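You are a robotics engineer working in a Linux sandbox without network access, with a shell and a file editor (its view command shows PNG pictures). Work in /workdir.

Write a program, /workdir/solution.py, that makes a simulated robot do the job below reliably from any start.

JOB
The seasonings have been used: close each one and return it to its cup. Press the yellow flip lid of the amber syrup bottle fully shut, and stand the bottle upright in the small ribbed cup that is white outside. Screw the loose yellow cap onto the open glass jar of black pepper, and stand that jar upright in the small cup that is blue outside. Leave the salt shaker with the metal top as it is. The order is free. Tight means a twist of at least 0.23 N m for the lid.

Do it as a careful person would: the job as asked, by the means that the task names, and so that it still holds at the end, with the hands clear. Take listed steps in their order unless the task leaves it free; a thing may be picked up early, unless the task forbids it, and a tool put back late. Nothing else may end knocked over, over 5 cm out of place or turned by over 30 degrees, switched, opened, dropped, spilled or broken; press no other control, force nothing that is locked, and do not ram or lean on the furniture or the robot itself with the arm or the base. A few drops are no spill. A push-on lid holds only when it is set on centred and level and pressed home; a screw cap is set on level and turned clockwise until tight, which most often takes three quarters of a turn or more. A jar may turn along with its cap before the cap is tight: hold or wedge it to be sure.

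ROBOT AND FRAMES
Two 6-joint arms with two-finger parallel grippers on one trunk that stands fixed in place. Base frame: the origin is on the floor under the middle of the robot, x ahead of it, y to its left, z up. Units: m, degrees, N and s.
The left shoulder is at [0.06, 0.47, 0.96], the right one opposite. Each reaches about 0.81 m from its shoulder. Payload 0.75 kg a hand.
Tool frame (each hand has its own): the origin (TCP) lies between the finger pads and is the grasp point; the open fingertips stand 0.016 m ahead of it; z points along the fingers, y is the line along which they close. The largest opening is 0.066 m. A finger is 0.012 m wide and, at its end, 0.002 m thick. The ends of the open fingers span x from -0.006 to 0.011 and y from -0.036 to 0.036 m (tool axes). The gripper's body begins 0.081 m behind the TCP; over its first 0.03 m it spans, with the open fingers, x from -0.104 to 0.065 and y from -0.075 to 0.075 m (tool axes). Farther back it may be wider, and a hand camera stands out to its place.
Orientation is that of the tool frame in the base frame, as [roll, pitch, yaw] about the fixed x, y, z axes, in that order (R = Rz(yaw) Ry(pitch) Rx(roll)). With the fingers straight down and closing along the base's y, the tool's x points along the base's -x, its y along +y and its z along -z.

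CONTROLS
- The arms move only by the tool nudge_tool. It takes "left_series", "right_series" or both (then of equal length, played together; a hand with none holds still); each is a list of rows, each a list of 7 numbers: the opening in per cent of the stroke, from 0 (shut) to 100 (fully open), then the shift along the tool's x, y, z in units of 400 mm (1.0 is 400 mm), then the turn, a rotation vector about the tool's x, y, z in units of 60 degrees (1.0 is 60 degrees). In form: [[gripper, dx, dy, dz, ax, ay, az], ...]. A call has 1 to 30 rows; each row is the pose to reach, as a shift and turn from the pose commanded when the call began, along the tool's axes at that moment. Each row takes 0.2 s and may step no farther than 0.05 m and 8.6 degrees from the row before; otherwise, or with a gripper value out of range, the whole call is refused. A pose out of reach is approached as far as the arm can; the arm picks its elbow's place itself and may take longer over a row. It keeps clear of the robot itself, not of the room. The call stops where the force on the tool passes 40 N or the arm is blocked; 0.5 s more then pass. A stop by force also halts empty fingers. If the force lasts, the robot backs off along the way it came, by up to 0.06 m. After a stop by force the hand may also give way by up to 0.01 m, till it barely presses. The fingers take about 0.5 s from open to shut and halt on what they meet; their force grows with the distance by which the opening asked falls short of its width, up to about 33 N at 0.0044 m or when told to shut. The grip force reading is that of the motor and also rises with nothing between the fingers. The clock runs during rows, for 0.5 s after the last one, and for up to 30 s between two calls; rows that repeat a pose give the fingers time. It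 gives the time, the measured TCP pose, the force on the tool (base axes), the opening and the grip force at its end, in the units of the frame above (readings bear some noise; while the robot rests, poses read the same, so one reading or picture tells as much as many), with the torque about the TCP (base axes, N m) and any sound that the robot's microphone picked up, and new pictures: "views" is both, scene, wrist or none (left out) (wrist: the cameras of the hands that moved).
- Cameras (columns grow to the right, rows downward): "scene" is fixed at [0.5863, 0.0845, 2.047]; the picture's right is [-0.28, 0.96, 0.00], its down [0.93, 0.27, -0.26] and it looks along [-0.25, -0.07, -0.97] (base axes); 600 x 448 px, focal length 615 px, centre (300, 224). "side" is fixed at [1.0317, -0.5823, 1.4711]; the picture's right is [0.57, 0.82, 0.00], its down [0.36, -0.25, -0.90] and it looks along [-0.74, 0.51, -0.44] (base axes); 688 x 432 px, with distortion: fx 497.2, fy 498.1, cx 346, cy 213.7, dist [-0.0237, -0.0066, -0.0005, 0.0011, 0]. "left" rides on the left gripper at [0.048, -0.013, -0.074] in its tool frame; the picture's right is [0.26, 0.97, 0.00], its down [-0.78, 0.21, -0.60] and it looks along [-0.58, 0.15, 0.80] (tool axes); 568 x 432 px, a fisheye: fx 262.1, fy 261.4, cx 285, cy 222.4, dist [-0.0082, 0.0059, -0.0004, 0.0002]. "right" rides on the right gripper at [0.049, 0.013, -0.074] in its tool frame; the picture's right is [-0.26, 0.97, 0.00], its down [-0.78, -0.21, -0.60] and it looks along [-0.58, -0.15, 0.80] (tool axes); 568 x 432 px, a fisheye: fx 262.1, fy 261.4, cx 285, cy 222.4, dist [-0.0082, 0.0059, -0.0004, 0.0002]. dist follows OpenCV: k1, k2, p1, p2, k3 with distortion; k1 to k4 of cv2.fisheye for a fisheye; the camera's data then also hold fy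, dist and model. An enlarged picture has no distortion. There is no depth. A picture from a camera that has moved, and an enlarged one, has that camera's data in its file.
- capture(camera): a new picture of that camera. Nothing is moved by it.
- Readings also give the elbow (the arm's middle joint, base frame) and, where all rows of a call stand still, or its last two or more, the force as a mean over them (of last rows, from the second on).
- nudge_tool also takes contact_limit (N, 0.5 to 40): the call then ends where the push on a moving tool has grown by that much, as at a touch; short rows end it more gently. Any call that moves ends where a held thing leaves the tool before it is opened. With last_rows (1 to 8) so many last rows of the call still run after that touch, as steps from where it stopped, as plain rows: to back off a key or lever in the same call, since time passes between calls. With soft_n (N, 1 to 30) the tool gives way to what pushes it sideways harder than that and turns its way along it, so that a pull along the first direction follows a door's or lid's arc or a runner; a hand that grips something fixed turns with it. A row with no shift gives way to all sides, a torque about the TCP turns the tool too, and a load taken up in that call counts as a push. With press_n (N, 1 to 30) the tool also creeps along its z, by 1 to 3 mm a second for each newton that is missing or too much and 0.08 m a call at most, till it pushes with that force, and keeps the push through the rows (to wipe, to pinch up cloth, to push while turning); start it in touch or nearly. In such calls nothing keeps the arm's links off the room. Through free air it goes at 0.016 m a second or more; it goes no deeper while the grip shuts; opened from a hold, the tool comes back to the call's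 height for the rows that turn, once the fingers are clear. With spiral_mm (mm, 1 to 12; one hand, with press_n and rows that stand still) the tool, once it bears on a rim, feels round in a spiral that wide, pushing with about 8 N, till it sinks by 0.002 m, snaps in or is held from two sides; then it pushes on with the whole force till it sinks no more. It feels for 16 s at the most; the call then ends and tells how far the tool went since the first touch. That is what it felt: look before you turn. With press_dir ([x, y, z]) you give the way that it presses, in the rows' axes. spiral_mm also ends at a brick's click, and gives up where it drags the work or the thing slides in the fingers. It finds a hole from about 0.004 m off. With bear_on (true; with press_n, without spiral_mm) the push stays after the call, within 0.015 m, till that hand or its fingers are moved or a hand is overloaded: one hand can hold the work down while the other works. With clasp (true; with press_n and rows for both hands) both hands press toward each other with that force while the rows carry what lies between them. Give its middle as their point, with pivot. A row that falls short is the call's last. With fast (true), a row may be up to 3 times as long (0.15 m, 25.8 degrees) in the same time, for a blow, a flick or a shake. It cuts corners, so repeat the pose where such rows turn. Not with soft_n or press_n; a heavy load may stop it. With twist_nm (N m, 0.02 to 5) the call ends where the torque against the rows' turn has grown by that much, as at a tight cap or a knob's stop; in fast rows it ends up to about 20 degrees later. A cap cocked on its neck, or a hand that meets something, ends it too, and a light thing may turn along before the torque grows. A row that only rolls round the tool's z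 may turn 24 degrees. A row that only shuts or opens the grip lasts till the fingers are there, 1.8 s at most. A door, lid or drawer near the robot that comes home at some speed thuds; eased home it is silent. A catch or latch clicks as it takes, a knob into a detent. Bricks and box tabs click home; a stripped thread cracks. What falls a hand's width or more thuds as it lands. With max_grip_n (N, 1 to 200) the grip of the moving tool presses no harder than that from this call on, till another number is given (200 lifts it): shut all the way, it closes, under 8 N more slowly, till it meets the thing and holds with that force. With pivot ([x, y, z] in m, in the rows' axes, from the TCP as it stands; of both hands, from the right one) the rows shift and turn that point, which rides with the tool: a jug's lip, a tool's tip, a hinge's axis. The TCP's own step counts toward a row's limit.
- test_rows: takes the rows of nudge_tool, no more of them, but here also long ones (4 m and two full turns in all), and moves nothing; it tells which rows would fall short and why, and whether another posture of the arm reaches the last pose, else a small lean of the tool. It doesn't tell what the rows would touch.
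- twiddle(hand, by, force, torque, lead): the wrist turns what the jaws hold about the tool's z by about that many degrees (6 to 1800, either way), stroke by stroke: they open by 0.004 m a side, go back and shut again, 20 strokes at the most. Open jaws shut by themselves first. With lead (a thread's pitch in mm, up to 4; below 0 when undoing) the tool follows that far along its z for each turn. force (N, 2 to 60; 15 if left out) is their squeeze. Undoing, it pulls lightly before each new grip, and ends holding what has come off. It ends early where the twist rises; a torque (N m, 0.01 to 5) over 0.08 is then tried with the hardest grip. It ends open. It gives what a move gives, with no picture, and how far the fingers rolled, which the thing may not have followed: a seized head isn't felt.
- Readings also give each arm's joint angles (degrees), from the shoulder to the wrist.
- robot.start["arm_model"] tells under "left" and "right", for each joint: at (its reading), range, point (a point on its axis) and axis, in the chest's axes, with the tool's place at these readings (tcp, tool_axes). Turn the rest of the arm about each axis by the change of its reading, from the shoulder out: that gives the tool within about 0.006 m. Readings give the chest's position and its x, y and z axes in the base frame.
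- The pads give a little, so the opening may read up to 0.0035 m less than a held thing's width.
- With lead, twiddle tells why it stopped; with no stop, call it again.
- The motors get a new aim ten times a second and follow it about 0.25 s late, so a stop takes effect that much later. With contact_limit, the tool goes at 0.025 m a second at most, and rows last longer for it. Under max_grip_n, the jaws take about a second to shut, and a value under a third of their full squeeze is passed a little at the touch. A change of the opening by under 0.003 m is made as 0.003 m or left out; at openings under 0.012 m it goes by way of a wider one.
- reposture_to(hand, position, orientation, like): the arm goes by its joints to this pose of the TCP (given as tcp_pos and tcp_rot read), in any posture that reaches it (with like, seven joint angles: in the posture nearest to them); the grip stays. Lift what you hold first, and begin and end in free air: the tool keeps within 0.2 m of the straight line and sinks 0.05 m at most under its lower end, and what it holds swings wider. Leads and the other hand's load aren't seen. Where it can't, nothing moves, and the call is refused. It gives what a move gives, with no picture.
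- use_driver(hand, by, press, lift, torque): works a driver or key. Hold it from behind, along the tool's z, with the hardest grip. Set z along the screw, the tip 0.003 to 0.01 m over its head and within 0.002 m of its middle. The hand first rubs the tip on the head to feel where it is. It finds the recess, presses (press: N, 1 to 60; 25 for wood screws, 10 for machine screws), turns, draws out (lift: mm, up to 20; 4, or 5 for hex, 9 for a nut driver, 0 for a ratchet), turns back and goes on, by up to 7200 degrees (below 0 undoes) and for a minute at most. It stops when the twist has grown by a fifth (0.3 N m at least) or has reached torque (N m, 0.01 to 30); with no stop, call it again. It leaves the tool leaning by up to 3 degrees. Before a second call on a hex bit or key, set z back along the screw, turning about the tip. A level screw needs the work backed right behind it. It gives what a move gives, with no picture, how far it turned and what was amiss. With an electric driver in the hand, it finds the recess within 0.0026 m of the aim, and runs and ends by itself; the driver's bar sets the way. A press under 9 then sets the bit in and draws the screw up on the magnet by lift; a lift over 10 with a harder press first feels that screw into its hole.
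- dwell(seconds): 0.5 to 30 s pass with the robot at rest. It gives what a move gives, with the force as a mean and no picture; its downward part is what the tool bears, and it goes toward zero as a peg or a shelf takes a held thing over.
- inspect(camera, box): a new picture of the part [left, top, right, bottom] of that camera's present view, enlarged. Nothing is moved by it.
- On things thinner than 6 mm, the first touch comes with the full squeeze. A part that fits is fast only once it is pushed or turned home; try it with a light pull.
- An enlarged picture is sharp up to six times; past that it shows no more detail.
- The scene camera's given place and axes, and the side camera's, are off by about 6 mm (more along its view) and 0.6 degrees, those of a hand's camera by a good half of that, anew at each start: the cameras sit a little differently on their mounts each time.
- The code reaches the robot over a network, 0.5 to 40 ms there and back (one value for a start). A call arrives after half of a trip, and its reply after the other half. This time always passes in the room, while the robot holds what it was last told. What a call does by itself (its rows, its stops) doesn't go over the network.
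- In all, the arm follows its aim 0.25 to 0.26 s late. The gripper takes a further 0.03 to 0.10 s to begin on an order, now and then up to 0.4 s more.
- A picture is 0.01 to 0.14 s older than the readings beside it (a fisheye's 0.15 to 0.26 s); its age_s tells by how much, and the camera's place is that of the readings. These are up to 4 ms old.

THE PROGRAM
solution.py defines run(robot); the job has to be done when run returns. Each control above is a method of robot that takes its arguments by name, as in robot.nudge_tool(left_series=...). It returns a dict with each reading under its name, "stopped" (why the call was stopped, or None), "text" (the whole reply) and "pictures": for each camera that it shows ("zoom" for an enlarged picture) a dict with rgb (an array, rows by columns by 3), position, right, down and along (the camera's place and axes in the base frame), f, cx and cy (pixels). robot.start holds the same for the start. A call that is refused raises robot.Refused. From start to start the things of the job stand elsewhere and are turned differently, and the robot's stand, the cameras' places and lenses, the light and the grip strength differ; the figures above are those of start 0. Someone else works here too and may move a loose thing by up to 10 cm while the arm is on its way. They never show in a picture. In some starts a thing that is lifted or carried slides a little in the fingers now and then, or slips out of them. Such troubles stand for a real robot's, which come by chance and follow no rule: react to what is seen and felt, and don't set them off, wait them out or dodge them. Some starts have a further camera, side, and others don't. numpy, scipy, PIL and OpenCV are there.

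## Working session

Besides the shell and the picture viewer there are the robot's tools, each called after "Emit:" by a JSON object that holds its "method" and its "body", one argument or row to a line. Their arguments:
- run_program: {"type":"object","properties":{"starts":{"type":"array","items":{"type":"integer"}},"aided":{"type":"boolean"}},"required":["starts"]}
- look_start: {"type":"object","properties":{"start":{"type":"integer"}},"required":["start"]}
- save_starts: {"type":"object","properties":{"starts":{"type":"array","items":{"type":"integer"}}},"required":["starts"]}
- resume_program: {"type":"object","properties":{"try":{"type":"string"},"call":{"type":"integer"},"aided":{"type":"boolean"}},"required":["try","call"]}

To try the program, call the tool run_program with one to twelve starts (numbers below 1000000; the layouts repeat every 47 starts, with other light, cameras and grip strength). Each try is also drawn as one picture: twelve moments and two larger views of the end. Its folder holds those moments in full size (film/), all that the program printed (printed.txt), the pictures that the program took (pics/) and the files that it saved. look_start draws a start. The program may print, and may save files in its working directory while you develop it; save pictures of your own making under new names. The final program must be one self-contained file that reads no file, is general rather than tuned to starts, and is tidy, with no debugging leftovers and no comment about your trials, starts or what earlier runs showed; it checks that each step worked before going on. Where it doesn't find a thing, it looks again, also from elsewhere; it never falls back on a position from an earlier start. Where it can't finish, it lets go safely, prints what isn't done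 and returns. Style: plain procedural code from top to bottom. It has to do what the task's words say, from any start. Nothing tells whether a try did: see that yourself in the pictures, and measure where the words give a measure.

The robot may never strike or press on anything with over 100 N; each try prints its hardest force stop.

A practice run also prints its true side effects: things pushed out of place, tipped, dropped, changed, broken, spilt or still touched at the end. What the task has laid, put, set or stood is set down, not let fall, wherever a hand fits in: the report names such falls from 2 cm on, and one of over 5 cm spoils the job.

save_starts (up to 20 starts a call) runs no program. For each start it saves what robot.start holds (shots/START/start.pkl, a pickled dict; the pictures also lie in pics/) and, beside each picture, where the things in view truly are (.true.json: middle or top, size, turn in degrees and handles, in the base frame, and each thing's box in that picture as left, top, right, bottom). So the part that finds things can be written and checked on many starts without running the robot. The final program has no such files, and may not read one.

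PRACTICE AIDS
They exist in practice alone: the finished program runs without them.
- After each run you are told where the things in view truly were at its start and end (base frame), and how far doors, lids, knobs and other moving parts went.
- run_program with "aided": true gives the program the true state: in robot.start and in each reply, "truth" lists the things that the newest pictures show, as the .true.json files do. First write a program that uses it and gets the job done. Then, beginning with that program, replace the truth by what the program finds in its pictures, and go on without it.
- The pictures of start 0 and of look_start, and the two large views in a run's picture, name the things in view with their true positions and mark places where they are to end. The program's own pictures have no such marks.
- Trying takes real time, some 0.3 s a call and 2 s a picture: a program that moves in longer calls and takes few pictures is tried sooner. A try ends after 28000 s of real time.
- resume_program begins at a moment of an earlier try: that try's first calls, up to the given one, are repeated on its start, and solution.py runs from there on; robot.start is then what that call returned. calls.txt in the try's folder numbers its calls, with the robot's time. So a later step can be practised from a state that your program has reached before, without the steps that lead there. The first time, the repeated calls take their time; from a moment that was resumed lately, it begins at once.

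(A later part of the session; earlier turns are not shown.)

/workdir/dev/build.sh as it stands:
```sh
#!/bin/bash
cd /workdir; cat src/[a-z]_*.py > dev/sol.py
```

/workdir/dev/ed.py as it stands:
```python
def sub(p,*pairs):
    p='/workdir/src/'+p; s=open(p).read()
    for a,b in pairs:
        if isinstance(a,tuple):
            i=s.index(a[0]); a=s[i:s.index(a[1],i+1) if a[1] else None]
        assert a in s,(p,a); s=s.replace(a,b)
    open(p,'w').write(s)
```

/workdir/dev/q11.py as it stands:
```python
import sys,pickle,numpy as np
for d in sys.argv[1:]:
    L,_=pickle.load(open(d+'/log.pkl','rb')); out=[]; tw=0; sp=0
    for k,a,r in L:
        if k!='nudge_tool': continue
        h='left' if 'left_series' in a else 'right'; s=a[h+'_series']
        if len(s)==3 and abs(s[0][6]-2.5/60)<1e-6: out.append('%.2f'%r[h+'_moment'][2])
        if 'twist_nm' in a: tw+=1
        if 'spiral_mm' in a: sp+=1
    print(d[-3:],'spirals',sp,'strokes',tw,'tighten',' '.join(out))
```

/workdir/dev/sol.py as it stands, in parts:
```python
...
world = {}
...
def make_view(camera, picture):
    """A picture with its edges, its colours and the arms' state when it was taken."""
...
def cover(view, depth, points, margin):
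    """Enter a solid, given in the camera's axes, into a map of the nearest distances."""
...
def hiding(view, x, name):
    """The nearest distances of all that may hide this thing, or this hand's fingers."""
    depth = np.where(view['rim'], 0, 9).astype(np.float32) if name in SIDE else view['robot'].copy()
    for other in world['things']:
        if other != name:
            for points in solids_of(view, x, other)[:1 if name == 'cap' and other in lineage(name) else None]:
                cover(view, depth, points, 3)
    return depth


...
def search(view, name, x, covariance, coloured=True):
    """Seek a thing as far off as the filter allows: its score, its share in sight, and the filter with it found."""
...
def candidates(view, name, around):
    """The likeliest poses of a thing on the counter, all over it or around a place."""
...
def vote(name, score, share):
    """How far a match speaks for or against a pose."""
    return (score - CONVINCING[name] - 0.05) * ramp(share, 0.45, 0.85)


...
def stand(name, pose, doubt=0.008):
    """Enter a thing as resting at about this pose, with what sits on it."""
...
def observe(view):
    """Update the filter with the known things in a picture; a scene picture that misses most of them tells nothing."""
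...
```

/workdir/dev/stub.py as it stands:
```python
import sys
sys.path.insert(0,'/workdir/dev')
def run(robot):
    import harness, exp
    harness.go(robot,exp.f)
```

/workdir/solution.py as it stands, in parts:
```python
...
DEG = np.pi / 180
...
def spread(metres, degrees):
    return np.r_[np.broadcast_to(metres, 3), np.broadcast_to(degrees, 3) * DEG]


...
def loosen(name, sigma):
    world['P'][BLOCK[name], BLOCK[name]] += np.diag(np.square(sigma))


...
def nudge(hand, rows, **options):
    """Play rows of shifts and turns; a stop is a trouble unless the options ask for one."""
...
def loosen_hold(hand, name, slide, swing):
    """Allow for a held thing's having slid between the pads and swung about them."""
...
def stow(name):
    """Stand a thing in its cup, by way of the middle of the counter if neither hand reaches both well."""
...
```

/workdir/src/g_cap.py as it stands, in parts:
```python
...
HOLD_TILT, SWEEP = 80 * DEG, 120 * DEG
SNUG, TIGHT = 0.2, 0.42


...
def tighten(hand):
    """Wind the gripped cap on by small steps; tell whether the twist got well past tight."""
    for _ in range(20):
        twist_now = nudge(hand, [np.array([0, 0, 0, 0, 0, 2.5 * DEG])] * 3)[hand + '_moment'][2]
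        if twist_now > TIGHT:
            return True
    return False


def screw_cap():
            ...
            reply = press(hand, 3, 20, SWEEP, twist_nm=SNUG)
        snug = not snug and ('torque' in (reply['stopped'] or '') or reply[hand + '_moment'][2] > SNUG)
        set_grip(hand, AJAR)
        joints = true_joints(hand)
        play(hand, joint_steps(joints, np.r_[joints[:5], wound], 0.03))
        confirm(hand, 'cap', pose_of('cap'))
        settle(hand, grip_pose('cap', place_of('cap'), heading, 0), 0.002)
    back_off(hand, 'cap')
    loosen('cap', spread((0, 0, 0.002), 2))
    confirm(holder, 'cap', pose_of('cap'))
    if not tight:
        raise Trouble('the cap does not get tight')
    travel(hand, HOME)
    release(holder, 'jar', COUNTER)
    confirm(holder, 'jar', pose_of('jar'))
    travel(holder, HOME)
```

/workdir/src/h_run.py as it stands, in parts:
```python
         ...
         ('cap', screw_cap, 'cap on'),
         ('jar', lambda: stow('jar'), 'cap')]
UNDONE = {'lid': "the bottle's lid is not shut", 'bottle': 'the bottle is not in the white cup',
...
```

View /workdir/dev/a.png

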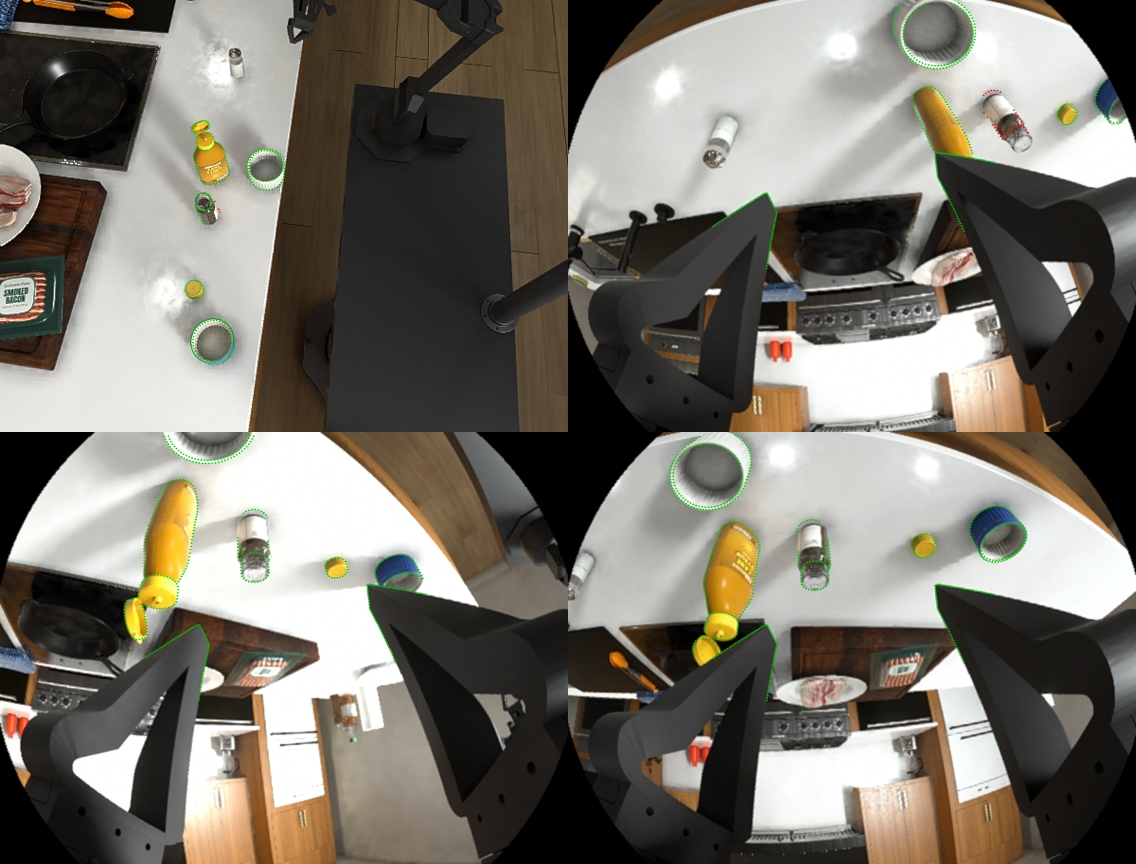

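```bash
cd /workdir; sed -n '83,92p;116,130p' runs/056_start250/log.txt | cut -c1-200; grep -E "^\[21\] LOOK" runs/056_start250/log.txt | wc -l;  grep -h -A14 "DETECT shaker" runs/056_start2{47,48,49,51,52}/log.txt | grep -E "DETECT|\?" | cut -c1-120 | awk '/DETECT/ || /\.[4-9][0-9]\//'
```

```text
[21] DETECT jar True  26.0s 
      ?jar@.315,.513,0 .47/.5 
      ?jar@.752,.143,0 .19/.7 .28/.6 .32/.8 .17/1.0 .20/1.0 
      ?jar@.507,-.127,0 .60/.7 .61/.6 .61/.7 .61/1.0 .66/1.0 
      ?jar@.760,.236,0 .28/1.0 .41/.8 .20/1.0 .14/.4 
      ?jar@.495,-.115,0 .23/.3 .59/.7 .62/.7 .61/.8 .62/1.0 .65/1.0 
      ?jar@.452,-.064,0 .19/.5 .22/.8 .25/1.0 .04/.9 .01/1.0 .00/1.0 
      ?jar@.504,-.129,0 .23/.3 .58/.6 .64/.6 .61/.7 .61/1.0 .64/1.0 
      ?jar@.748,-.257,0 .21/1.0 .26/1.0 .29/.5 
      ?jar@.506,-.127,0 .24/.3 .60/.7 .63/.6 .61/.7 .59/1.0 .62/1.0 
[21] DETECT shaker True  31.2s 
      ?shaker@.498,.147,0 .35/.5 .17/.5 .12/.6 .08/.6 
      ?shaker@.760,.280,0 .24/1.0 .19/1.0 .06/.5 .01/1.0 
      ?shaker@.478,-.074,0 .16/.7 .22/.8 .21/1.0 .12/1.0 .01/1.0 .07/.8 
      ?shaker@.728,.255,0 .22/1.0 .19/1.0 .06/.3 .03/1.0 
      ?shaker@.440,-.220,0 .22/.4 .13/.3 .36/.6 .10/.6 .04/.7 .22/.8 
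      ?shaker@.353,-.214,0 .21/.4 .32/1.0 .16/.3 .26/.6 
      ?shaker@.504,-.540,0 .60/1.0 .62/.5 
      ?shaker@.476,-.160,0 .10/.4 .06/.3 .20/.6 .49/.8 .50/.9 .52/.7 
      ?shaker@.748,-.185,0 .14/1.0 .21/1.0 .21/.8 .43/.4 .50/.6 
      ?shaker@.347,.144,0 .14/1.0 .14/.4 .16/.6 .19/.7 .02/1.0 
      ?shaker@.507,-.540,0 .59/1.0 .63/.6 
      ?shaker@.760,-.177,0 .15/1.0 .21/1.0 .22/.8 .44/.4 .53/.6 
      ?shaker@.476,-.160,0 .50/.9
[21] LOOK 5 scene bottle .89/.9 lid .86/.8 blue .89/1.0 cap .97/1.0 jar .52/.8 white .71/1.0 | err  
76
[21] DETECT shaker True  41.3s 
      ?shaker@.587,.207,0 .45/.6 .48/1.0 .21/.7 .11/.4 .08/.3 
      ?shaker@.591,.176,0 .49/.8 .25/.8 
      ?shaker@.552,-.340,0 .55/.3 .59/1.0 .61/1.0 .55/.9 
      ?shaker@.520,-.343,0 .58/1.0 .62/1.0 .53/.9 
      ?shaker@.549,-.338,0 .47/.3 .57/1.0 .61/1.0 .54/.9 
      ?shaker@.547,-.338,0 .50/.3 .58/1.0 .61/1.0 .53/.9 
      ?shaker@.552,-.340,0 .61/1.0
[73] DETECT shaker False  0.2s 
[86] DETECT shaker False  0.1s 
[105] DETECT shaker False  0.1s 
[117] DETECT shaker False  0.1s 
[129] DETECT shaker False  0.1s 
[134] DETECT shaker False  0.1s 
[169] DETECT shaker False  0.1s 
[208] DETECT shaker False  0.1s 
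[210] DETECT shaker False  0.2s 
[221] DETECT shaker False  0.1s 
[224] DETECT shaker False  0.1s 
[231] DETECT shaker False  0.4s 
[243] DETECT shaker False  0.1s 
[21] DETECT shaker True  25.7s 
      ?shaker@.357,.056,0 .68/.5 .34/1.0 .29/.9 .29/.4 .18/.5 
      ?shaker@.504,-.476,0 .53/1.0 .63/1.0 
      ?shaker@.352,-.030,0 .13/.4 .16/.5 .12/.4 .49/1.0 .39/.8 
      ?shaker@.502,-.477,0 .52/1.0 .61/1.0 
      ?shaker@.478,-.442,0 .54/1.0 .65/1.0 
      ?shaker@.478,-.442,0 .65/1.0
[21] DETECT shaker True  24.3s 
      ?shaker@.360,-.390,0 .43/.7 .50/1.0 .46/.5 
      ?shaker@.362,-.398,0 .44/.7 .50/1.0 .43/.4 
      ?shaker@.720,-.252,0 .13/1.0 .29/.4 .18/1.0 .54/1.0 .16/.3 
      ?shaker@.740,-.242,0 .13/1.0 .29/.5 .17/1.0 .55/1.0 .17/.3 
      ?shaker@.680,-.242,0 .16/1.0 .18/.8 .46/1.0 .22/.5 
      ?shaker@.668,-.216,0 .15/1.0 .14/.4 .45/1.0 .25/.7 
      ?shaker@.360,-.390,0 .50/1.0
[21] DETECT shaker True  18.5s 
      ?shaker@.498,-.510,0 .52/1.0 .56/.9 
      ?shaker@.497,-.503,0 .51/1.0 .56/.9 
      ?shaker@.478,-.474,0 .50/1.0 .56/.8 
      ?shaker@.498,-.510,0 .56/.9
[84] DETECT shaker False  0.2s 
[100] DETECT shaker False  0.1s 
[103] DETECT shaker False  0.1s 
[127] DETECT shaker False  0.1s 
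[130] DETECT shaker False  0.1s 
[136] DETECT shaker False  0.1s 
[162] DETECT shaker False  0.1s 
[205] DETECT shaker False  0.3s 
[217] DETECT shaker False  0.1s 
[226] DETECT shaker False  0.4s 
[21] DETECT shaker True  22.3s 
      ?shaker@.483,-.220,0 .44/.4 .14/.5 .07/.6 .00/.8 .03/1.0 
      ?shaker@.704,-.177,0 .15/1.0 .39/.5 .33/.9 .41/.7 
      ?shaker@.448,-.552,0 .63/1.0 
      ?shaker@.408,-.070,0 .60/.6 .61/.5 .57/.8 .21/.8 .17/.8 .15/1.0 
      ?shaker@.696,-.202,0 .15/1.0 .34/.8 .43/.5 
      ?shaker@.730,-.177,0 .15/1.0 .38/.5 .33/.8 .41/.7 
      ?shaker@.448,-.552,0 .63/1.0
```

```bash
cd /workdir; python - <<'EOF'
import pickle
L=pickle.load(open('dev/layouts.pkl','rb')); print(type(L), len(L)); k=list(L)[0] if isinstance(L,dict) else 0; print(k, str(L[k])[:600])
EOF
grep -E "DETECT (shaker|jar|blue cup|white cup|cap|bottle) True" runs/03[5-7]_*/log.txt runs/040_*/log.txt runs/056_*/log.txt | awk '{split($1,a,"["); n=a[2]+0; if(n>45) print}' | cut -c1-100; cat dev/q10.py | head -20; ls dev/t2[0-9].py; head -5 dev/t1[0-9].py | grep -E "==>|\"\"\"|^#" | head -40
```

```text
<class 'dict'> 47
0 (np.float64(0.35200000000000015), {'bottle': array([[ 0.42261826, -0.90630779,  0.        ,  0.477     ],
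       [ 0.90630779,  0.42261826,  0.        , -0.052     ],
       [ 0.        ,  0.        ,  1.        ,  0.915     ],
       [ 0.        ,  0.        ,  0.        ,  1.        ]]), 'jar': array([[-0.9998477 ,  0.01745241,  0.        ,  0.496     ],
       [-0.01745241, -0.9998477 ,  0.        ,  0.088     ],
       [ 0.        ,  0.        ,  1.        ,  0.915     ],
       [ 0.        ,  0.        ,  0.        ,  1.        ]]), 'blue cup': array([[ 6.123234e-17,  1.000000e+00,  0.000
runs/035_start111/log.txt:[184] DETECT blue cup True  0.3s 
runs/035_start111/log.txt:[189] DETECT blue cup True  0.3s 
runs/036_start111/log.txt:[185] DETECT blue cup True  0.2s 
runs/036_start130/log.txt:[71] DETECT white cup True  6.6s 
runs/036_start130/log.txt:[71] DETECT shaker True  4.3s 
runs/036_start130/log.txt:[91] DETECT white cup True  22.9s 
runs/036_start130/log.txt:[91] DETECT shaker True  11.2s 
runs/036_start130/log.txt:[124] DETECT white cup True  6.1s 
runs/036_start130/log.txt:[124] DETECT shaker True  4.1s 
runs/036_start130/log.txt:[144] DETECT white cup True  15.3s 
runs/036_start130/log.txt:[144] DETECT shaker True  12.2s 
runs/036_start130/log.txt:[174] DETECT white cup True  6.3s 
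runs/036_start130/log.txt:[174] DETECT shaker True  4.3s 
runs/036_start130/log.txt:[194] DETECT white cup True  16.6s 
runs/036_start130/log.txt:[194] DETECT shaker True  12.3s 
runs/036_start130/log.txt:[224] DETECT white cup True  6.1s 
runs/036_start130/log.txt:[224] DETECT shaker True  4.2s 
runs/036_start130/log.txt:[244] DETECT white cup True  14.8s 
runs/036_start130/log.txt:[244] DETECT shaker True  11.2s 
runs/036_start130/log.txt:[274] DETECT white cup True  5.9s 
runs/036_start130/log.txt:[274] DETECT shaker True  4.1s 
runs/036_start130/log.txt:[294] DETECT white cup True  14.4s 
runs/036_start130/log.txt:[294] DETECT shaker True  11.4s 
runs/036_start130/log.txt:[376] DETECT white cup True  6.5s 
runs/036_start130/log.txt:[376] DETECT shaker True  4.7s 
runs/036_start130/log.txt:[396] DETECT white cup True  16.3s 
runs/036_start130/log.txt:[396] DETECT shaker True  12.8s 
runs/036_start130/log.txt:[457] DETECT white cup True  6.1s 
runs/036_start130/log.txt:[457] DETECT shaker True  4.3s 
runs/036_start130/log.txt:[477] DETECT white cup True  15.7s 
runs/036_start130/log.txt:[477] DETECT shaker True  11.5s 
runs/036_start130/log.txt:[543] DETECT white cup True  6.5s 
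runs/036_start130/log.txt:[543] DETECT shaker True  4.4s 
runs/036_start130/log.txt:[563] DETECT white cup True  20.6s 
runs/036_start130/log.txt:[563] DETECT shaker True  17.8s 
runs/036_start136/log.txt:[192] DETECT jar True  0.2s 
runs/036_start139/log.txt:[218] DETECT cap True  3.0s 
runs/036_start139/log.txt:[218] DETECT blue cup True  4.5s 
runs/036_start139/log.txt:[238] DETECT cap True  6.3s 
runs/037_start137/log.txt:[194] DETECT bottle True  24.1s 
runs/056_start250/log.txt:[99] DETECT jar True  6.1s 
runs/056_start250/log.txt:[186] DETECT shaker True  0.4s 
runs/056_start250/log.txt:[238] DETECT jar True  16.5s 
runs/056_start250/log.txt:[277] DETECT jar True  14.9s 
import sys,glob,pickle,re; sys.path.insert(0,'/workdir/dev')
import sol
from sol import *
LAY=pickle.load(open('/workdir/dev/layouts.pkl','rb'))
for d in sys.argv[1:]:
    s=int(d.split('start')[1]); T=LAY[s%47][1]
    c=glob.glob(d+'/cp_lid_*')
    if not c: continue
    n,w,_=pickle.load(open(sorted(c,key=lambda f:int(f.split('_')[-1][:-4]))[0],'rb')); world.update(w)
    E={k:(place_of(k)-T[k][:3,3])[:2] for k in T if k in world['things']}; m=np.median(list(E.values()),0)
    L=open(d+'/log.txt').read().split('\n'); first=min(i for i,l in enumerate(L) if 'STEP' in l)
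    print(s,'missing',[k for k in BULK if k not in world['things']],{k:(1000*(e-m)).round().tolist() for k,e in E.items() if np.linalg.norm(e-m)>0.006},[' '.join(l.split()[:4]) for l in L[first:] if 'DETECT' in l])
dev/t20.py
dev/t21.py
dev/t22.py
dev/t23.py
dev/t24.py
dev/t25.py
dev/t26.py
dev/t27.py
dev/t28.py
dev/t29.py
==> dev/t10.py <==
==> dev/t11.py <==
==> dev/t12.py <==
==> dev/t13.py <==
==> dev/t14.py <==
==> dev/t15.py <==
==> dev/t16.py <==
==> dev/t17.py <==
==> dev/t18.py <==
==> dev/t19.py <==
```

```bash
cd /workdir/dev; cat > /tmp/e.py <<'EOF'
from ed import sub
sub('b_vision.py', ('''    """The nearest distances of all that may hide this thing, or this hand's fingers."""
''','''    """The nearest distances of all that may hide this thing or this hand's fingers.

    Other things easily pass for the shaker, so it counts as hidden wherever they show.
    """
'''),
('''                cover(view, depth, points, 3)
    return depth
''','''                cover(view, depth, points, 3)
    return depth * (depth == 9) if name == 'shaker' else depth
'''))
EOF
PYTHONPATH=. python /tmp/e.py; bash build.sh
cat > t32.py <<'EOF'
"""Vote margins of a survey's detection: the true candidate against the best false one."""
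import sys,glob,pickle,importlib.util,numpy as np,copy
def load(p):
    spec=importlib.util.spec_from_file_location('m',p); S=importlib.util.module_from_spec(spec); spec.loader.exec_module(S); return S
mods=[load('/workdir/dev/sol_055.py'),load('/workdir/dev/sol.py')]
LAY=pickle.load(open('/workdir/dev/layouts.pkl','rb'))
name=sys.argv[1]
for d in sys.argv[2:]:
    s=int(d.split('start')[1]); T=LAY[s%47][1]
    c=sorted(glob.glob(d+'/cp_lid_*'),key=lambda f:int(f.split('_')[-1][:-4]))
    if not c or name not in T: print(s,'skip'); continue
    n,w,_=pickle.load(open(c[0],'rb')); L,_=pickle.load(open(d+'/log.pkl','rb')); L=L[:n+1]; out=[]
    S=mods[0]; S.world.update({'lost':set(),**copy.deepcopy(w)}); views=[]
    for k,a,r in L:
        if 'left_tcp_pos' in r: S.world['reading']=r
        if k=='capture' and a['camera']!='scene': views.append(S.make_view(a['camera'],r['pictures'][a['camera']]))
    S.world['things'].pop('shaker',None); S.world['things'].pop(name,None)
    for v in views: S.observe(v)
    base=S.world.copy()
    for S in mods[(name!='shaker'):]:
        S.world.update(copy.deepcopy(base)); W=S.world; res=[]
        for pose in [p for v in views for p in S.candidates(v,name,None)]:
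            S.stand(name,pose); vs=sum(S.vote(name,*S.search(v,name,W['x'],W['P'])[:2]) for v in views)
            res.append((vs,np.linalg.norm((pose-T[name])[:2,3]),pose[:2,3])); del W['things'][name]
        good=max([r[0] for r in res if r[1]<0.045],default=-9); bad=max([r for r in res if r[1]>=0.045],default=(-9,0,np.zeros(2)),key=lambda r:r[0])
        out.append('true %.2f false %.2f @%.2f,%.2f'%(good,bad[0],*bad[2]))
    print(s,s%47,' || '.join(out),flush=True)
EOF
R=(../runs/056_* ../runs/040_* ../runs/036_start1[23]* ../runs/035_* ../runs/05[01]_start2{06,07,08,09,10,12,13,14} ../runs/054_*); R=($(ls -d ${R[@]} 2>/dev/null)); n=${#R[@]}; echo $n
export OMP_NUM_THREADS=1 OPENBLAS_NUM_THREADS=1
python t32.py shaker ${R[@]:0:$((n/2))} > /tmp/s1.txt 2>&1 &
python t32.py shaker ${R[@]:$((n/2))} > /tmp/s2.txt 2>&1; wait; cat /tmp/s1.txt /tmp/s2.txt
```

```text
58
111 17 true 0.27 false 0.02 @0.41,-0.07 || true 0.27 false -0.01 @0.30,-0.41
112 18 true 0.54 false 0.00 @0.45,0.06 || true 0.54 false -0.25 @0.34,-0.17
115 21 true 0.43 false 0.19 @0.36,0.06 || true 0.43 false -0.01 @0.42,-0.01
116 22 true 0.51 false 0.15 @0.39,0.01 || true 0.51 false -0.16 @0.76,-0.07
118 24 true 1.05 false 0.57 @0.47,0.07 || true 1.05 false -0.01 @0.58,-0.15
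119 skip
120 26 true 0.45 false 0.21 @0.38,0.15 || true 0.45 false 0.07 @0.74,-0.24
121 27 true 0.25 false 0.08 @0.43,-0.02 || true 0.25 false 0.00 @0.30,-0.25
122 28 true 0.31 false 0.16 @0.44,-0.39 || true 0.31 false 0.16 @0.44,-0.39
123 29 true 0.61 false -0.10 @0.43,0.10 || true 0.61 false -0.16 @0.75,-0.17
126 32 true 0.65 false 0.27 @0.44,0.11 || true 0.65 false 0.07 @0.38,-0.34
127 33 true 0.40 false 0.15 @0.48,0.14 || true 0.40 false 0.04 @0.30,-0.12
128 34 true 0.61 false 0.45 @0.42,-0.02 || true 0.61 false -0.01 @0.46,0.27
129 35 true 0.70 false -0.11 @0.42,0.31 || true 0.70 false -0.09 @0.42,0.31
130 36 true 0.19 false 0.17 @0.42,0.26 || true 0.19 false 0.08 @0.54,-0.28
131 37 true 0.40 false 0.03 @0.43,-0.34 || true 0.40 false 0.03 @0.43,-0.34
132 38 true 0.46 false -0.11 @0.58,-0.46 || true 0.46 false -0.11 @0.58,-0.46
133 39 true 0.90 false -0.07 @0.57,-0.20 || true 0.90 false -0.01 @0.40,0.33
136 42 true 0.46 false -0.04 @0.35,-0.22 || true 0.46 false -0.08 @0.41,-0.24
137 43 true 1.22 false 0.11 @0.31,0.20 || true 1.22 false -0.10 @0.43,-0.25
138 44 true 0.61 false 0.03 @0.76,-0.17 || true 0.61 false 0.03 @0.76,-0.17
139 45 true 0.65 false 0.35 @0.45,0.14 || true 0.65 false -0.16 @0.40,0.32
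146 5 true 0.69 false -0.06 @0.50,0.08 || true 0.69 false -0.36 @0.63,-0.09
162 21 true 0.38 false 0.18 @0.35,0.06 || true 0.38 false -0.30 @0.73,-0.24
165 24 true 0.34 false 0.22 @0.47,0.07 || true 0.34 false -0.17 @0.71,-0.14
175 34 true 0.55 false -0.06 @0.47,-0.06 || true 0.55 false -0.01 @0.47,0.27
176 35 true 0.68 false -0.16 @0.43,0.30 || true 0.68 false -0.10 @0.43,0.30
179 38 true 0.59 false 0.23 @0.55,-0.44 || true 0.59 false 0.23 @0.55,-0.44
180 39 true 0.85 false 0.29 @0.52,-0.36 || true 0.85 false 0.29 @0.52,-0.36
183 42 true 0.51 false -0.11 @0.34,-0.16 || true 0.51 false -0.03 @0.40,-0.25
184 43 true 0.54 false 0.04 @0.30,0.25 || true 0.54 false -0.03 @0.71,-0.24
185 44 true 0.66 false 0.22 @0.55,0.20 || true 0.66 false 0.04 @0.72,-0.14
186 45 true 0.58 false 0.20 @0.45,0.14 || true 0.58 false -0.08 @0.76,0.23
187 46 true 0.50 false 0.09 @0.73,-0.26 || true 0.50 false 0.09 @0.73,-0.26
206 18 true 0.62 false -0.08 @0.45,0.08 || true 0.62 false -0.30 @0.37,-0.18
207 19 true 0.41 false -0.16 @0.40,0.14 || true 0.41 false -0.02 @0.31,0.23
208 20 true 0.27 false 0.09 @0.32,0.06 || true 0.27 false -0.09 @0.55,0.26
209 21 true 0.35 false 0.21 @0.35,0.06 || true 0.35 false -0.23 @0.72,-0.26
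208 20 true 0.26 false 0.23 @0.32,-0.00 || true 0.26 false -0.03 @0.55,0.26
210 22 true 0.51 false 0.25 @0.39,-0.07 || true 0.51 false -0.10 @0.75,-0.06
212 24 true 0.57 false -0.11 @0.67,-0.36 || true 0.57 false -0.11 @0.67,-0.36
213 skip
214 26 true 0.53 false 0.04 @0.72,-0.24 || true 0.53 false 0.04 @0.72,-0.24
211 23 true 0.50 false 0.12 @0.41,0.09 || true 0.50 false 0.10 @0.73,-0.25
215 27 true 0.28 false -0.05 @0.30,-0.31 || true 0.28 false 0.05 @0.30,-0.28
216 28 true 0.42 false -0.00 @0.43,-0.34 || true 0.42 false -0.00 @0.43,-0.34
239 4 true 0.56 false -0.11 @0.37,-0.18 || true 0.56 false -0.22 @0.74,-0.16
247 12 true 0.73 false 0.14 @0.59,0.21 || true 0.73 false -0.31 @0.76,0.30
248 13 true 0.51 false 0.22 @0.35,-0.03 || true 0.51 false -0.05 @0.70,-0.25
249 14 true 0.25 false -0.04 @0.48,-0.30 || true 0.25 false -0.07 @0.47,-0.01
250 15 true 0.32 false 0.39 @0.48,-0.16 || true 0.32 false -0.09 @0.50,0.15
251 16 true 0.42 false -0.08 @0.47,-0.04 || true 0.42 false -0.18 @0.54,0.26
252 17 true 0.30 false -0.12 @0.70,-0.18 || true 0.30 false -0.12 @0.70,-0.18
253 18 true 0.37 false -0.10 @0.46,0.12 || true 0.37 false -0.11 @0.49,0.27
254 19 true 0.39 false -0.20 @0.36,0.09 || true 0.39 false -0.03 @0.38,0.19
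255 20 true 0.19 false 0.17 @0.32,-0.00 || true 0.19 false -0.05 @0.32,-0.03
256 21 true 0.32 false 0.22 @0.35,0.06 || true 0.32 false -0.01 @0.46,-0.06
257 22 true 0.55 false 0.09 @0.41,0.01 || true 0.55 false -0.10 @0.63,-0.24
```

```bash
cd /workdir/dev; R=(../runs/056_* ../runs/040_* ../runs/036_start1[23]* ../runs/035_* ../runs/05[01]_start2{06,07,08,09,10,12,13,14} ../runs/054_*); R=($(ls -d ${R[@]} 2>/dev/null))
export OMP_NUM_THREADS=1 OPENBLAS_NUM_THREADS=1
python t32.py jar ${R[@]} > /tmp/s1.txt 2>&1 &
python t32.py "white cup" ${R[@]} > /tmp/s2.txt 2>&1; wait; for f in /tmp/s1.txt /tmp/s2.txt; do echo $f; awk '$3=="true"{print $4-$6, $0}' $f | sort -g | head -8; done
```

```text
/tmp/s1.txt
0.25 256 21 true 1.16 false 0.91 @0.35,-0.02
0.31 184 43 true 0.30 false -0.01 @0.27,-0.15
0.42 183 42 true 0.45 false 0.03 @0.31,0.58
0.43 136 42 true 0.46 false 0.03 @0.30,-0.64
0.49 137 43 true 0.46 false -0.03 @0.28,-0.49
0.58 247 12 true 0.40 false -0.18 @0.49,-0.30
0.59 239 4 true 0.64 false 0.05 @0.31,0.61
0.6 253 18 true 0.61 false 0.01 @0.72,-0.15
/tmp/s2.txt
0.22 121 27 true 0.11 false -0.11 @0.64,0.65
0.32 254 19 true 0.86 false 0.54 @0.40,-0.24
0.33 215 27 true 0.23 false -0.10 @0.33,-0.32
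0.49 239 4 true 0.32 false -0.17 @0.71,0.60
0.5 122 28 true 0.68 false 0.18 @0.36,-0.28
0.53 216 28 true 0.79 false 0.26 @0.38,-0.28
0.6 130 36 true 0.91 false 0.31 @0.39,-0.22
0.68 251 16 true 0.55 false -0.13 @0.74,0.57
```

```bash
cd /workdir; python - <<'EOF'
import cv2,numpy as np
fs=['180_right','189_right','204_right','219_left','235_left','251_right']
ims=[cv2.putText(cv2.imread('runs/055_start239/pics/%s.png'%f),f,(5,20),0,0.7,(0,0,255),2) for f in fs]
cv2.imwrite('dev/a.png',np.vstack([np.hstack(ims[:3]),np.hstack(ims[3:])]))
EOF
sed -n '196,245p' runs/055_start239/calls.txt | sed 's/nudge_tool/n/; s/capture/C/; s/ s / /' | tr '\n' '|'
```

```text
196 335.1 n|197 335.1 C|198 336.6 n|199 338.5 n|200 343.1 n|201 344.2 n|202 348.1 n|203 348.1 C|204 349.6 n|205 350.8 n|206 351.9 n|207 353.0 n|208 354.9 n|209 356.9 n|210 358.1 n|211 359.6 n|212 359.6 C|213 361.0 n|214 362.2 n|215 364.1 n|216 365.2 n|217 366.3 n|218 367.4 n|219 369.1 n|220 370.2 n|221 371.3 n|222 372.4 n|223 373.5 n|224 374.6 n|225 375.8 n|226 377.7 n|227 377.7 C|228 379.5 n|229 385.0 n|230 386.7 n|231 387.9 n|232 390.2 n|233 391.3 n|234 392.4 n|235 394.3 n|236 396.5 n|237 401.8 n|238 404.7 n|239 404.7 C|240 408.0 n|241 408.0 C|242 410.4 n|243 410.4 C|244 413.2 n|245 413.2 C|
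```

View /workdir/dev/a.png

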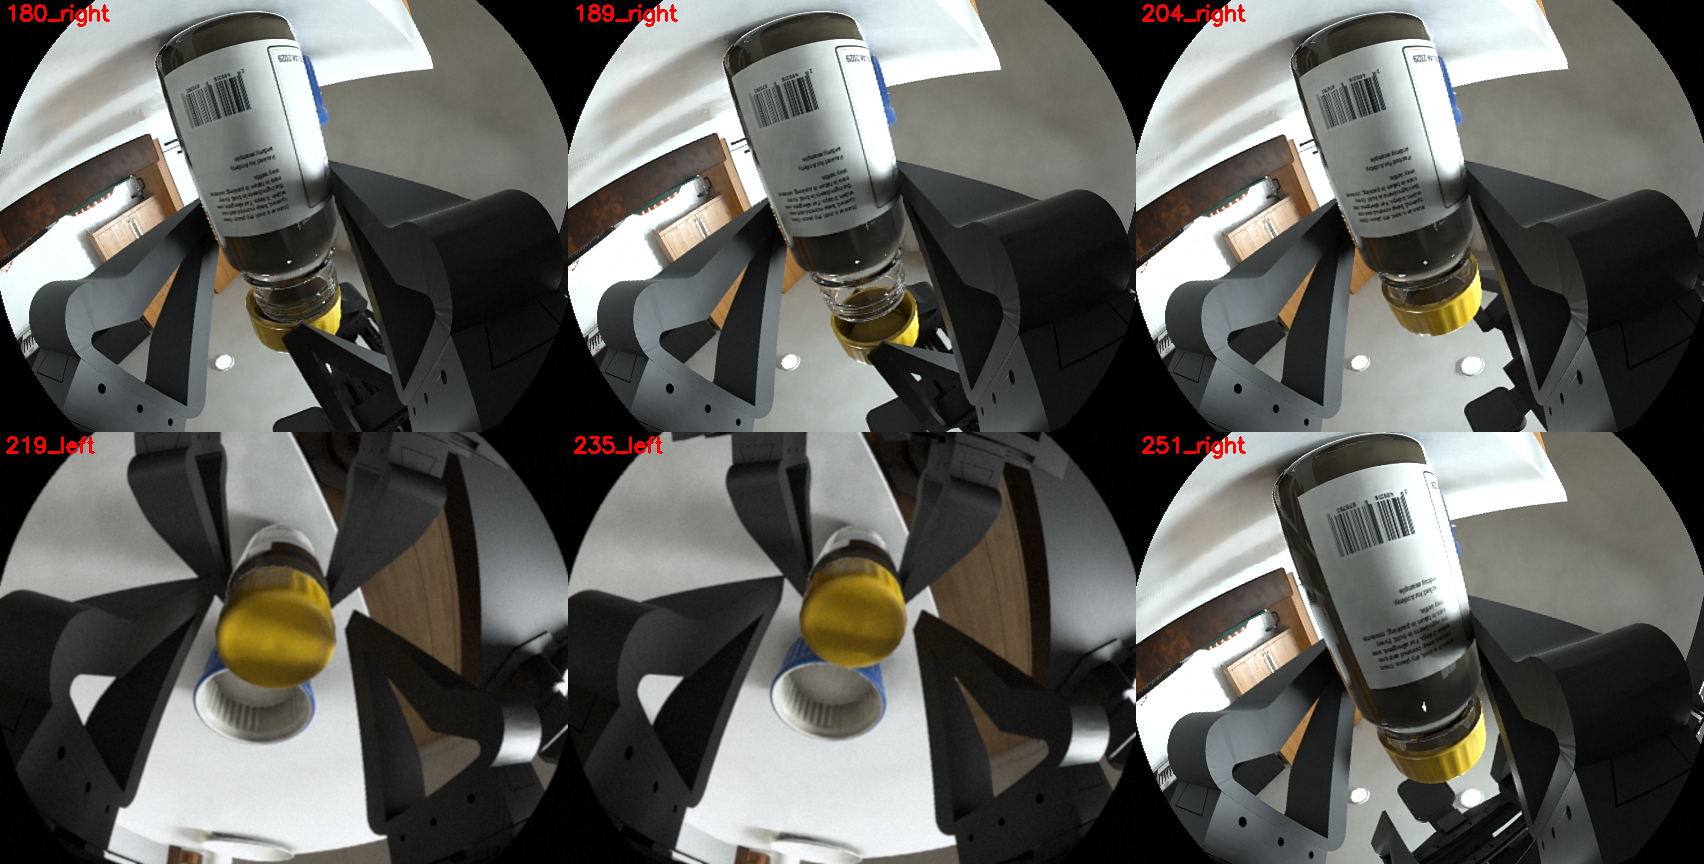

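```bash
cd /workdir; python dev/q11.py runs/035_* runs/036_start1[23]* runs/040_* runs/05[0134]_* 2>&1 | awk '{n=NF-6; if(n>=4 || $5!=3) print; else c++} END{print c, "others with <=3 steps"}'
```

```text
112 spirals 0 strokes 3 tighten 0.31 0.35 0.37 0.42 0.40 0.47
118 spirals 0 strokes 3 tighten 0.33 0.41 0.39 -0.10 0.12 0.13 0.24 0.36 0.27 0.37 0.40 0.37 0.25 0.36 0.28 0.31 0.37 0.44
119 spirals 0 strokes 3 tighten 0.29 0.33 0.38 0.39 0.40 0.47
120 spirals 0 strokes 3 tighten 0.06 0.07 0.06 0.11 0.09 0.06 0.07 0.06 0.08 0.11 0.10 0.08 0.09 0.12 0.09 0.08 0.08 0.05 0.10 0.10 0.08 0.10 0.08 0.06 0.11 0.08 0.08 0.09 0.11 0.08 0.07 0.07 0.09 0.12 0.08 0.05 0.11 0.10 0.11 0.08 0.41 0.44
126 spirals 0 strokes 3 tighten 0.35 0.37 0.39 0.44
128 spirals 1 strokes 0 tighten 
129 spirals 0 strokes 0 tighten 
130 spirals 0 strokes 0 tighten 
131 spirals 0 strokes 0 tighten 
132 spirals 0 strokes 0 tighten 
133 spirals 1 strokes 0 tighten 
136 spirals 1 strokes 0 tighten 
137 spirals 1 strokes 0 tighten 
138 spirals 1 strokes 0 tighten 
139 spirals 1 strokes 0 tighten 
165 spirals 0 strokes 3 tighten 0.36 0.29 0.39 0.46
180 spirals 1 strokes 3 tighten 0.35 0.36 0.35 0.47
183 spirals 0 strokes 3 tighten 0.34 0.37 0.41 0.43
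184 spirals 0 strokes 3 tighten 0.29 0.32 0.39 0.39 0.41 0.49
185 spirals 1 strokes 3 tighten 0.33 0.36 0.37 0.36 0.45
206 spirals 0 strokes 3 tighten 0.25 0.36 0.39 0.41 0.44
210 spirals 1 strokes 3 tighten 0.33 0.42 0.42 0.45
211 spirals 0 strokes 3 tighten 0.29 0.33 0.34 0.38 0.42 0.46
213 spirals 0 strokes 3 tighten 0.40 0.37 0.41 0.45
214 spirals 0 strokes 0 tighten 
211 spirals 0 strokes 3 tighten 0.38 0.39 0.42 0.50
212 spirals 1 strokes 3 tighten 0.33 0.34 0.40 0.47
211 spirals 0 strokes 3 tighten 0.37 0.37 0.42 0.48
22 others with <=3 steps
```

```bash
cd /workdir; python - <<'EOF'
import json,glob
t=json.load(open(glob.glob('shots/0/pics/*scene*.true.json')[0] if glob.glob('shots/0/pics/*scene*.true.json') else glob.glob('shots/0/*scene*.true.json')[0]))
L=t['things'] if isinstance(t,dict) else t
for x in L:
    if x['name'] in('lid','spice jar'): print(x)
EOF
n=$(grep -n "twist_nm" runs/035_start118/log.txt | tail -1 | cut -d: -f1); sed -n "$((n-6)),$((n+30))p" runs/035_start118/log.txt | cut -c1-150
```

```text
{'name': 'spice jar', 'centre': [0.496, 0.088, 0.965], 'size': [0.043, 0.043, 0.1], 'yaw': -179.0, 'tilt': 0, 'foot_top_z': [0.915, 1.015], 'box': [303, 331, 328, 359]}
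{'name': 'lid', 'centre': [0.5, 0.234, 0.924], 'size': [0.039, 0.039, 0.018], 'yaw': -90.0, 'tilt': 0, 'foot_top_z': [0.915, 0.933], 'box': [381, 361, 405, 384]}
[300] nudge l 20 press_n=3 twist_nm=0.2 (381.9 138.0 1021.4) F (-1 2 6) Mz 0.09 j6 -19 w37.5 
[301] nudge l 3  (382.5 137.9 1020.6) F (9 -7 5) Mz -0.03 j6 -20 w54.5 
[302] nudge l 17  (381.7 138.7 1018.1) F (2 -3 1) Mz -0.06 j6 98 w54.5 
[303] LOOK 303 left left .87/1.0 blue .78/.7 cap .91/1.0 | err  
[304] nudge l 3  (380.5 138.7 1020.9) F (-14 14 -8) Mz 0.02 j6 99 w54.5 
[305] nudge l 7  (380.6 138.5 1020.9) F (-4 3 0) Mz 0.04 j6 99 w38.1 
[306] nudge l 20 press_n=3 twist_nm=0.2 (380.6 138.3 1020.6) F (8 -8 7) Mz -0.25 j6 81 w37.8 stopped in row 4 (left hand): the torque grew by the amou
[307] nudge l 3  (380.6 138.3 1020.8) F (3 -4 -1) Mz -0.01 j6 81 w54.0 
[308] nudge l 4  (380.6 138.3 1021.2) F (-1 0 -4) Mz -0.05 j6 99 w54.0 
[309] LOOK 309 left left .86/1.0 blue .80/.7 cap .89/1.0 | err  
[310] nudge l 7  (380.8 138.0 1021.6) F (-4 4 0) Mz 0.07 j6 99 w38.1 
[311] nudge l 3  (380.9 138.1 1021.4) F (11 -11 5) Mz 0.33 j6 98 w38.1 
[312] nudge l 3  (380.9 138.0 1021.5) F (-3 2 -0) Mz 0.41 j6 96 w38.1 
[313] nudge l 3  (380.9 138.0 1021.6) F (-2 2 -0) Mz 0.39 j6 93 w38.1 
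[314] nudge l 3  (379.9 137.5 1021.6) F (5 -6 1) Mz -0.1 j6 89 w38.1 
[315] nudge l 3  (379.4 137.0 1021.6) F (6 -8 2) Mz 0.12 j6 87 w38.1 
[316] nudge l 3  (378.8 136.5 1021.5) F (7 -8 2) Mz 0.13 j6 85 w38.1 
[317] nudge l 3  (378.6 136.0 1021.4) F (5 -8 1) Mz 0.24 j6 82 w38.1 
[318] nudge l 3  (378.7 136.1 1021.5) F (1 -3 0) Mz 0.36 j6 81 w38.1 
[319] nudge l 3  (378.8 135.8 1021.6) F (-1 -2 0) Mz 0.27 j6 77 w38.1 
[320] nudge l 3  (379.3 136.2 1021.8) F (-6 3 -0) Mz 0.37 j6 76 w38.1 
[321] nudge l 3  (379.7 136.7 1021.9) F (2 -4 -1) Mz 0.4 j6 73 w37.8 
[322] nudge l 3  (380.1 137.2 1022.0) F (3 -5 -0) Mz 0.37 j6 71 w37.8 
[323] nudge l 3  (380.1 137.1 1021.9) F (6 -7 1) Mz 0.25 j6 67 w37.5 
[324] nudge l 3  (379.8 136.8 1022.5) F (-5 3 -0) Mz 0.36 j6 65 w37.5 
[325] nudge l 3  (379.3 135.8 1022.8) F (1 -4 0) Mz 0.28 j6 63 w37.5 
[326] nudge l 3  (379.5 135.6 1022.6) F (5 -8 2) Mz 0.31 j6 60 w37.5 
[327] nudge l 3  (379.8 135.9 1022.7) F (4 -5 1) Mz 0.37 j6 58 w37.5 
[328] nudge l 3  (380.0 136.2 1022.6) F (4 -8 1) Mz 0.44 j6 56 w37.5 
[329] nudge l 3  (380.6 137.1 1022.6) F (12 -12 6) Mz 0.01 j6 54 w65.6 
[330] nudge l 7  (379.8 139.2 1063.5) F (-12 12 -10) Mz 0.0 j6 54 w65.6 
[331] LOOK 331 right right .63/.4 blue .75/.7 cap .57/.7 jar .37/.7 | err  
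[332] nudge l 23  (341.1 470.0 1182.6) F (11 -0 10) Mz -0.04 j6 1 w65.6 
[332] >> release right jar 52
[333] nudge r 3  (378.7 136.3 977.9) F (0 2 -3) Mz 0.01 j6 0 w65.9 
[334] nudge r 9  (353.9 88.8 985.1) F (8 16 -6) Mz 0.03 j6 0 w65.9 
[335] LOOK 335 right right .93/1.0 blue .84/.8 cap .54/.9 jar .54/.9 | err  
```

```bash
cd /workdir; cat > /tmp/g.py <<'EOF'
import sys,pickle,numpy as np
rows=[]
for d in sys.argv[1:]:
    L,_=pickle.load(open(d+'/log.pkl','rb')); out=[]; F=None
    for k,a,r in L:
        if k!='nudge_tool': continue
        h='left' if 'left_series' in a else 'right'; s=a[h+'_series']; o='right' if h=='left' else 'left'
        if len(s)==3 and abs(s[0][6]-2.5/60)<1e-6: out.append(r[h+'_moment'][2]); F=r[h+'_finger_force'],r[o+'_finger_force']
    if F: rows.append((*F,d[-3:],len(out),max(out)))
rows.sort(); print(' | '.join('%.0f/%.0f %s n%d %.2f'%r for r in rows))
EOF
python /tmp/g.py runs/035_* runs/040_* runs/05[01346]_*
```

```text
20/20 247 n2 0.44 | 20/19 118 n18 0.44 | 21/20 180 n4 0.47 | 21/21 239 n3 0.48 | 22/22 146 n3 0.43 | 22/23 214 n2 0.44 | 25/25 248 n4 0.49 | 25/25 253 n4 0.46 | 25/25 179 n1 0.43 | 25/25 252 n2 0.46 | 26/25 215 n3 0.51 | 26/26 183 n4 0.43 | 27/26 255 n2 0.44 | 27/25 256 n7 0.50 | 27/26 257 n1 0.44 | 27/27 209 n2 0.45 | 28/26 216 n2 0.49 | 28/27 112 n6 0.47 | 28/28 116 n3 0.48 | 29/29 127 n3 0.50 | 29/28 206 n5 0.44 | 30/30 176 n3 0.45 | 30/31 121 n3 0.45 | 31/31 249 n2 0.45 | 32/28 187 n3 0.43 | 32/31 126 n4 0.44 | 32/27 254 n5 0.46 | 32/31 251 n5 0.45 | 33/33 186 n3 0.46 | 33/32 211 n4 0.48 | 33/28 184 n6 0.49 | 33/32 207 n1 0.43 | 33/28 185 n5 0.45 | 33/32 211 n6 0.46 | 33/32 211 n4 0.50 | 33/32 122 n1 0.44 | 33/33 165 n4 0.46 | 33/33 212 n3 0.49 | 33/33 175 n3 0.47 | 33/33 208 n3 0.51 | 33/33 213 n4 0.45 | 33/32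 115 n2 0.47 | 33/33 120 n42 0.44 | 33/33 250 n3 0.45 | 33/33 212 n4 0.47 | 33/32 210 n4 0.45 | 33/33 208 n3 0.45 | 33/33 123 n3 0.46 | 33/29 119 n6 0.47 | 33/33 162 n2 0.47 | 33/34 111 n1 0.43
```

```bash
cd /workdir/dev; cat > /tmp/e.py <<'EOF'
from ed import sub
sub('g_cap.py', ('''SNUG, TIGHT = 0.2, 0.42
''','''# Twists as the wrist reads them, the friction of its joint included (N m).
SNUG, FIRM, TIGHT = 0.2, 0.34, 0.42
'''),
('''tell whether the twist got well past tight."""
    for _ in range(20):
        twist_now = nudge(hand, [np.array([0, 0, 0, 0, 0, 2.5 * DEG])] * 3)[hand + '_moment'][2]
        if twist_now > TIGHT:
''','''tell whether it got tight, or stayed firm while the fingers slipped."""
    twists = []
    for _ in range(20):
        twists.append(nudge(hand, [np.array([0, 0, 0, 0, 0, 2.5 * DEG])] * 3)[hand + '_moment'][2])
        if twists[-1] > TIGHT or sum(each > FIRM for each in twists) >= 6:
'''),
('''    loosen('cap', spread((0, 0, 0.002), 2))
''','''    loosen('cap', spread((0, 0, 0.002), 2))
    loosen_hold(holder, 'jar', 0.003, 1)
'''))
sub('h_run.py', ("""stow('jar'), 'cap')]""","""stow('jar'), 'cap on')]"""))
EOF
PYTHONPATH=. python /tmp/e.py; cd ..; bash dev/build.sh; python /tmp/lint.py; cp dev/stub.py solution.py
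```

```text
unused top ['run']
dups []
longest 140 lines 1926
```

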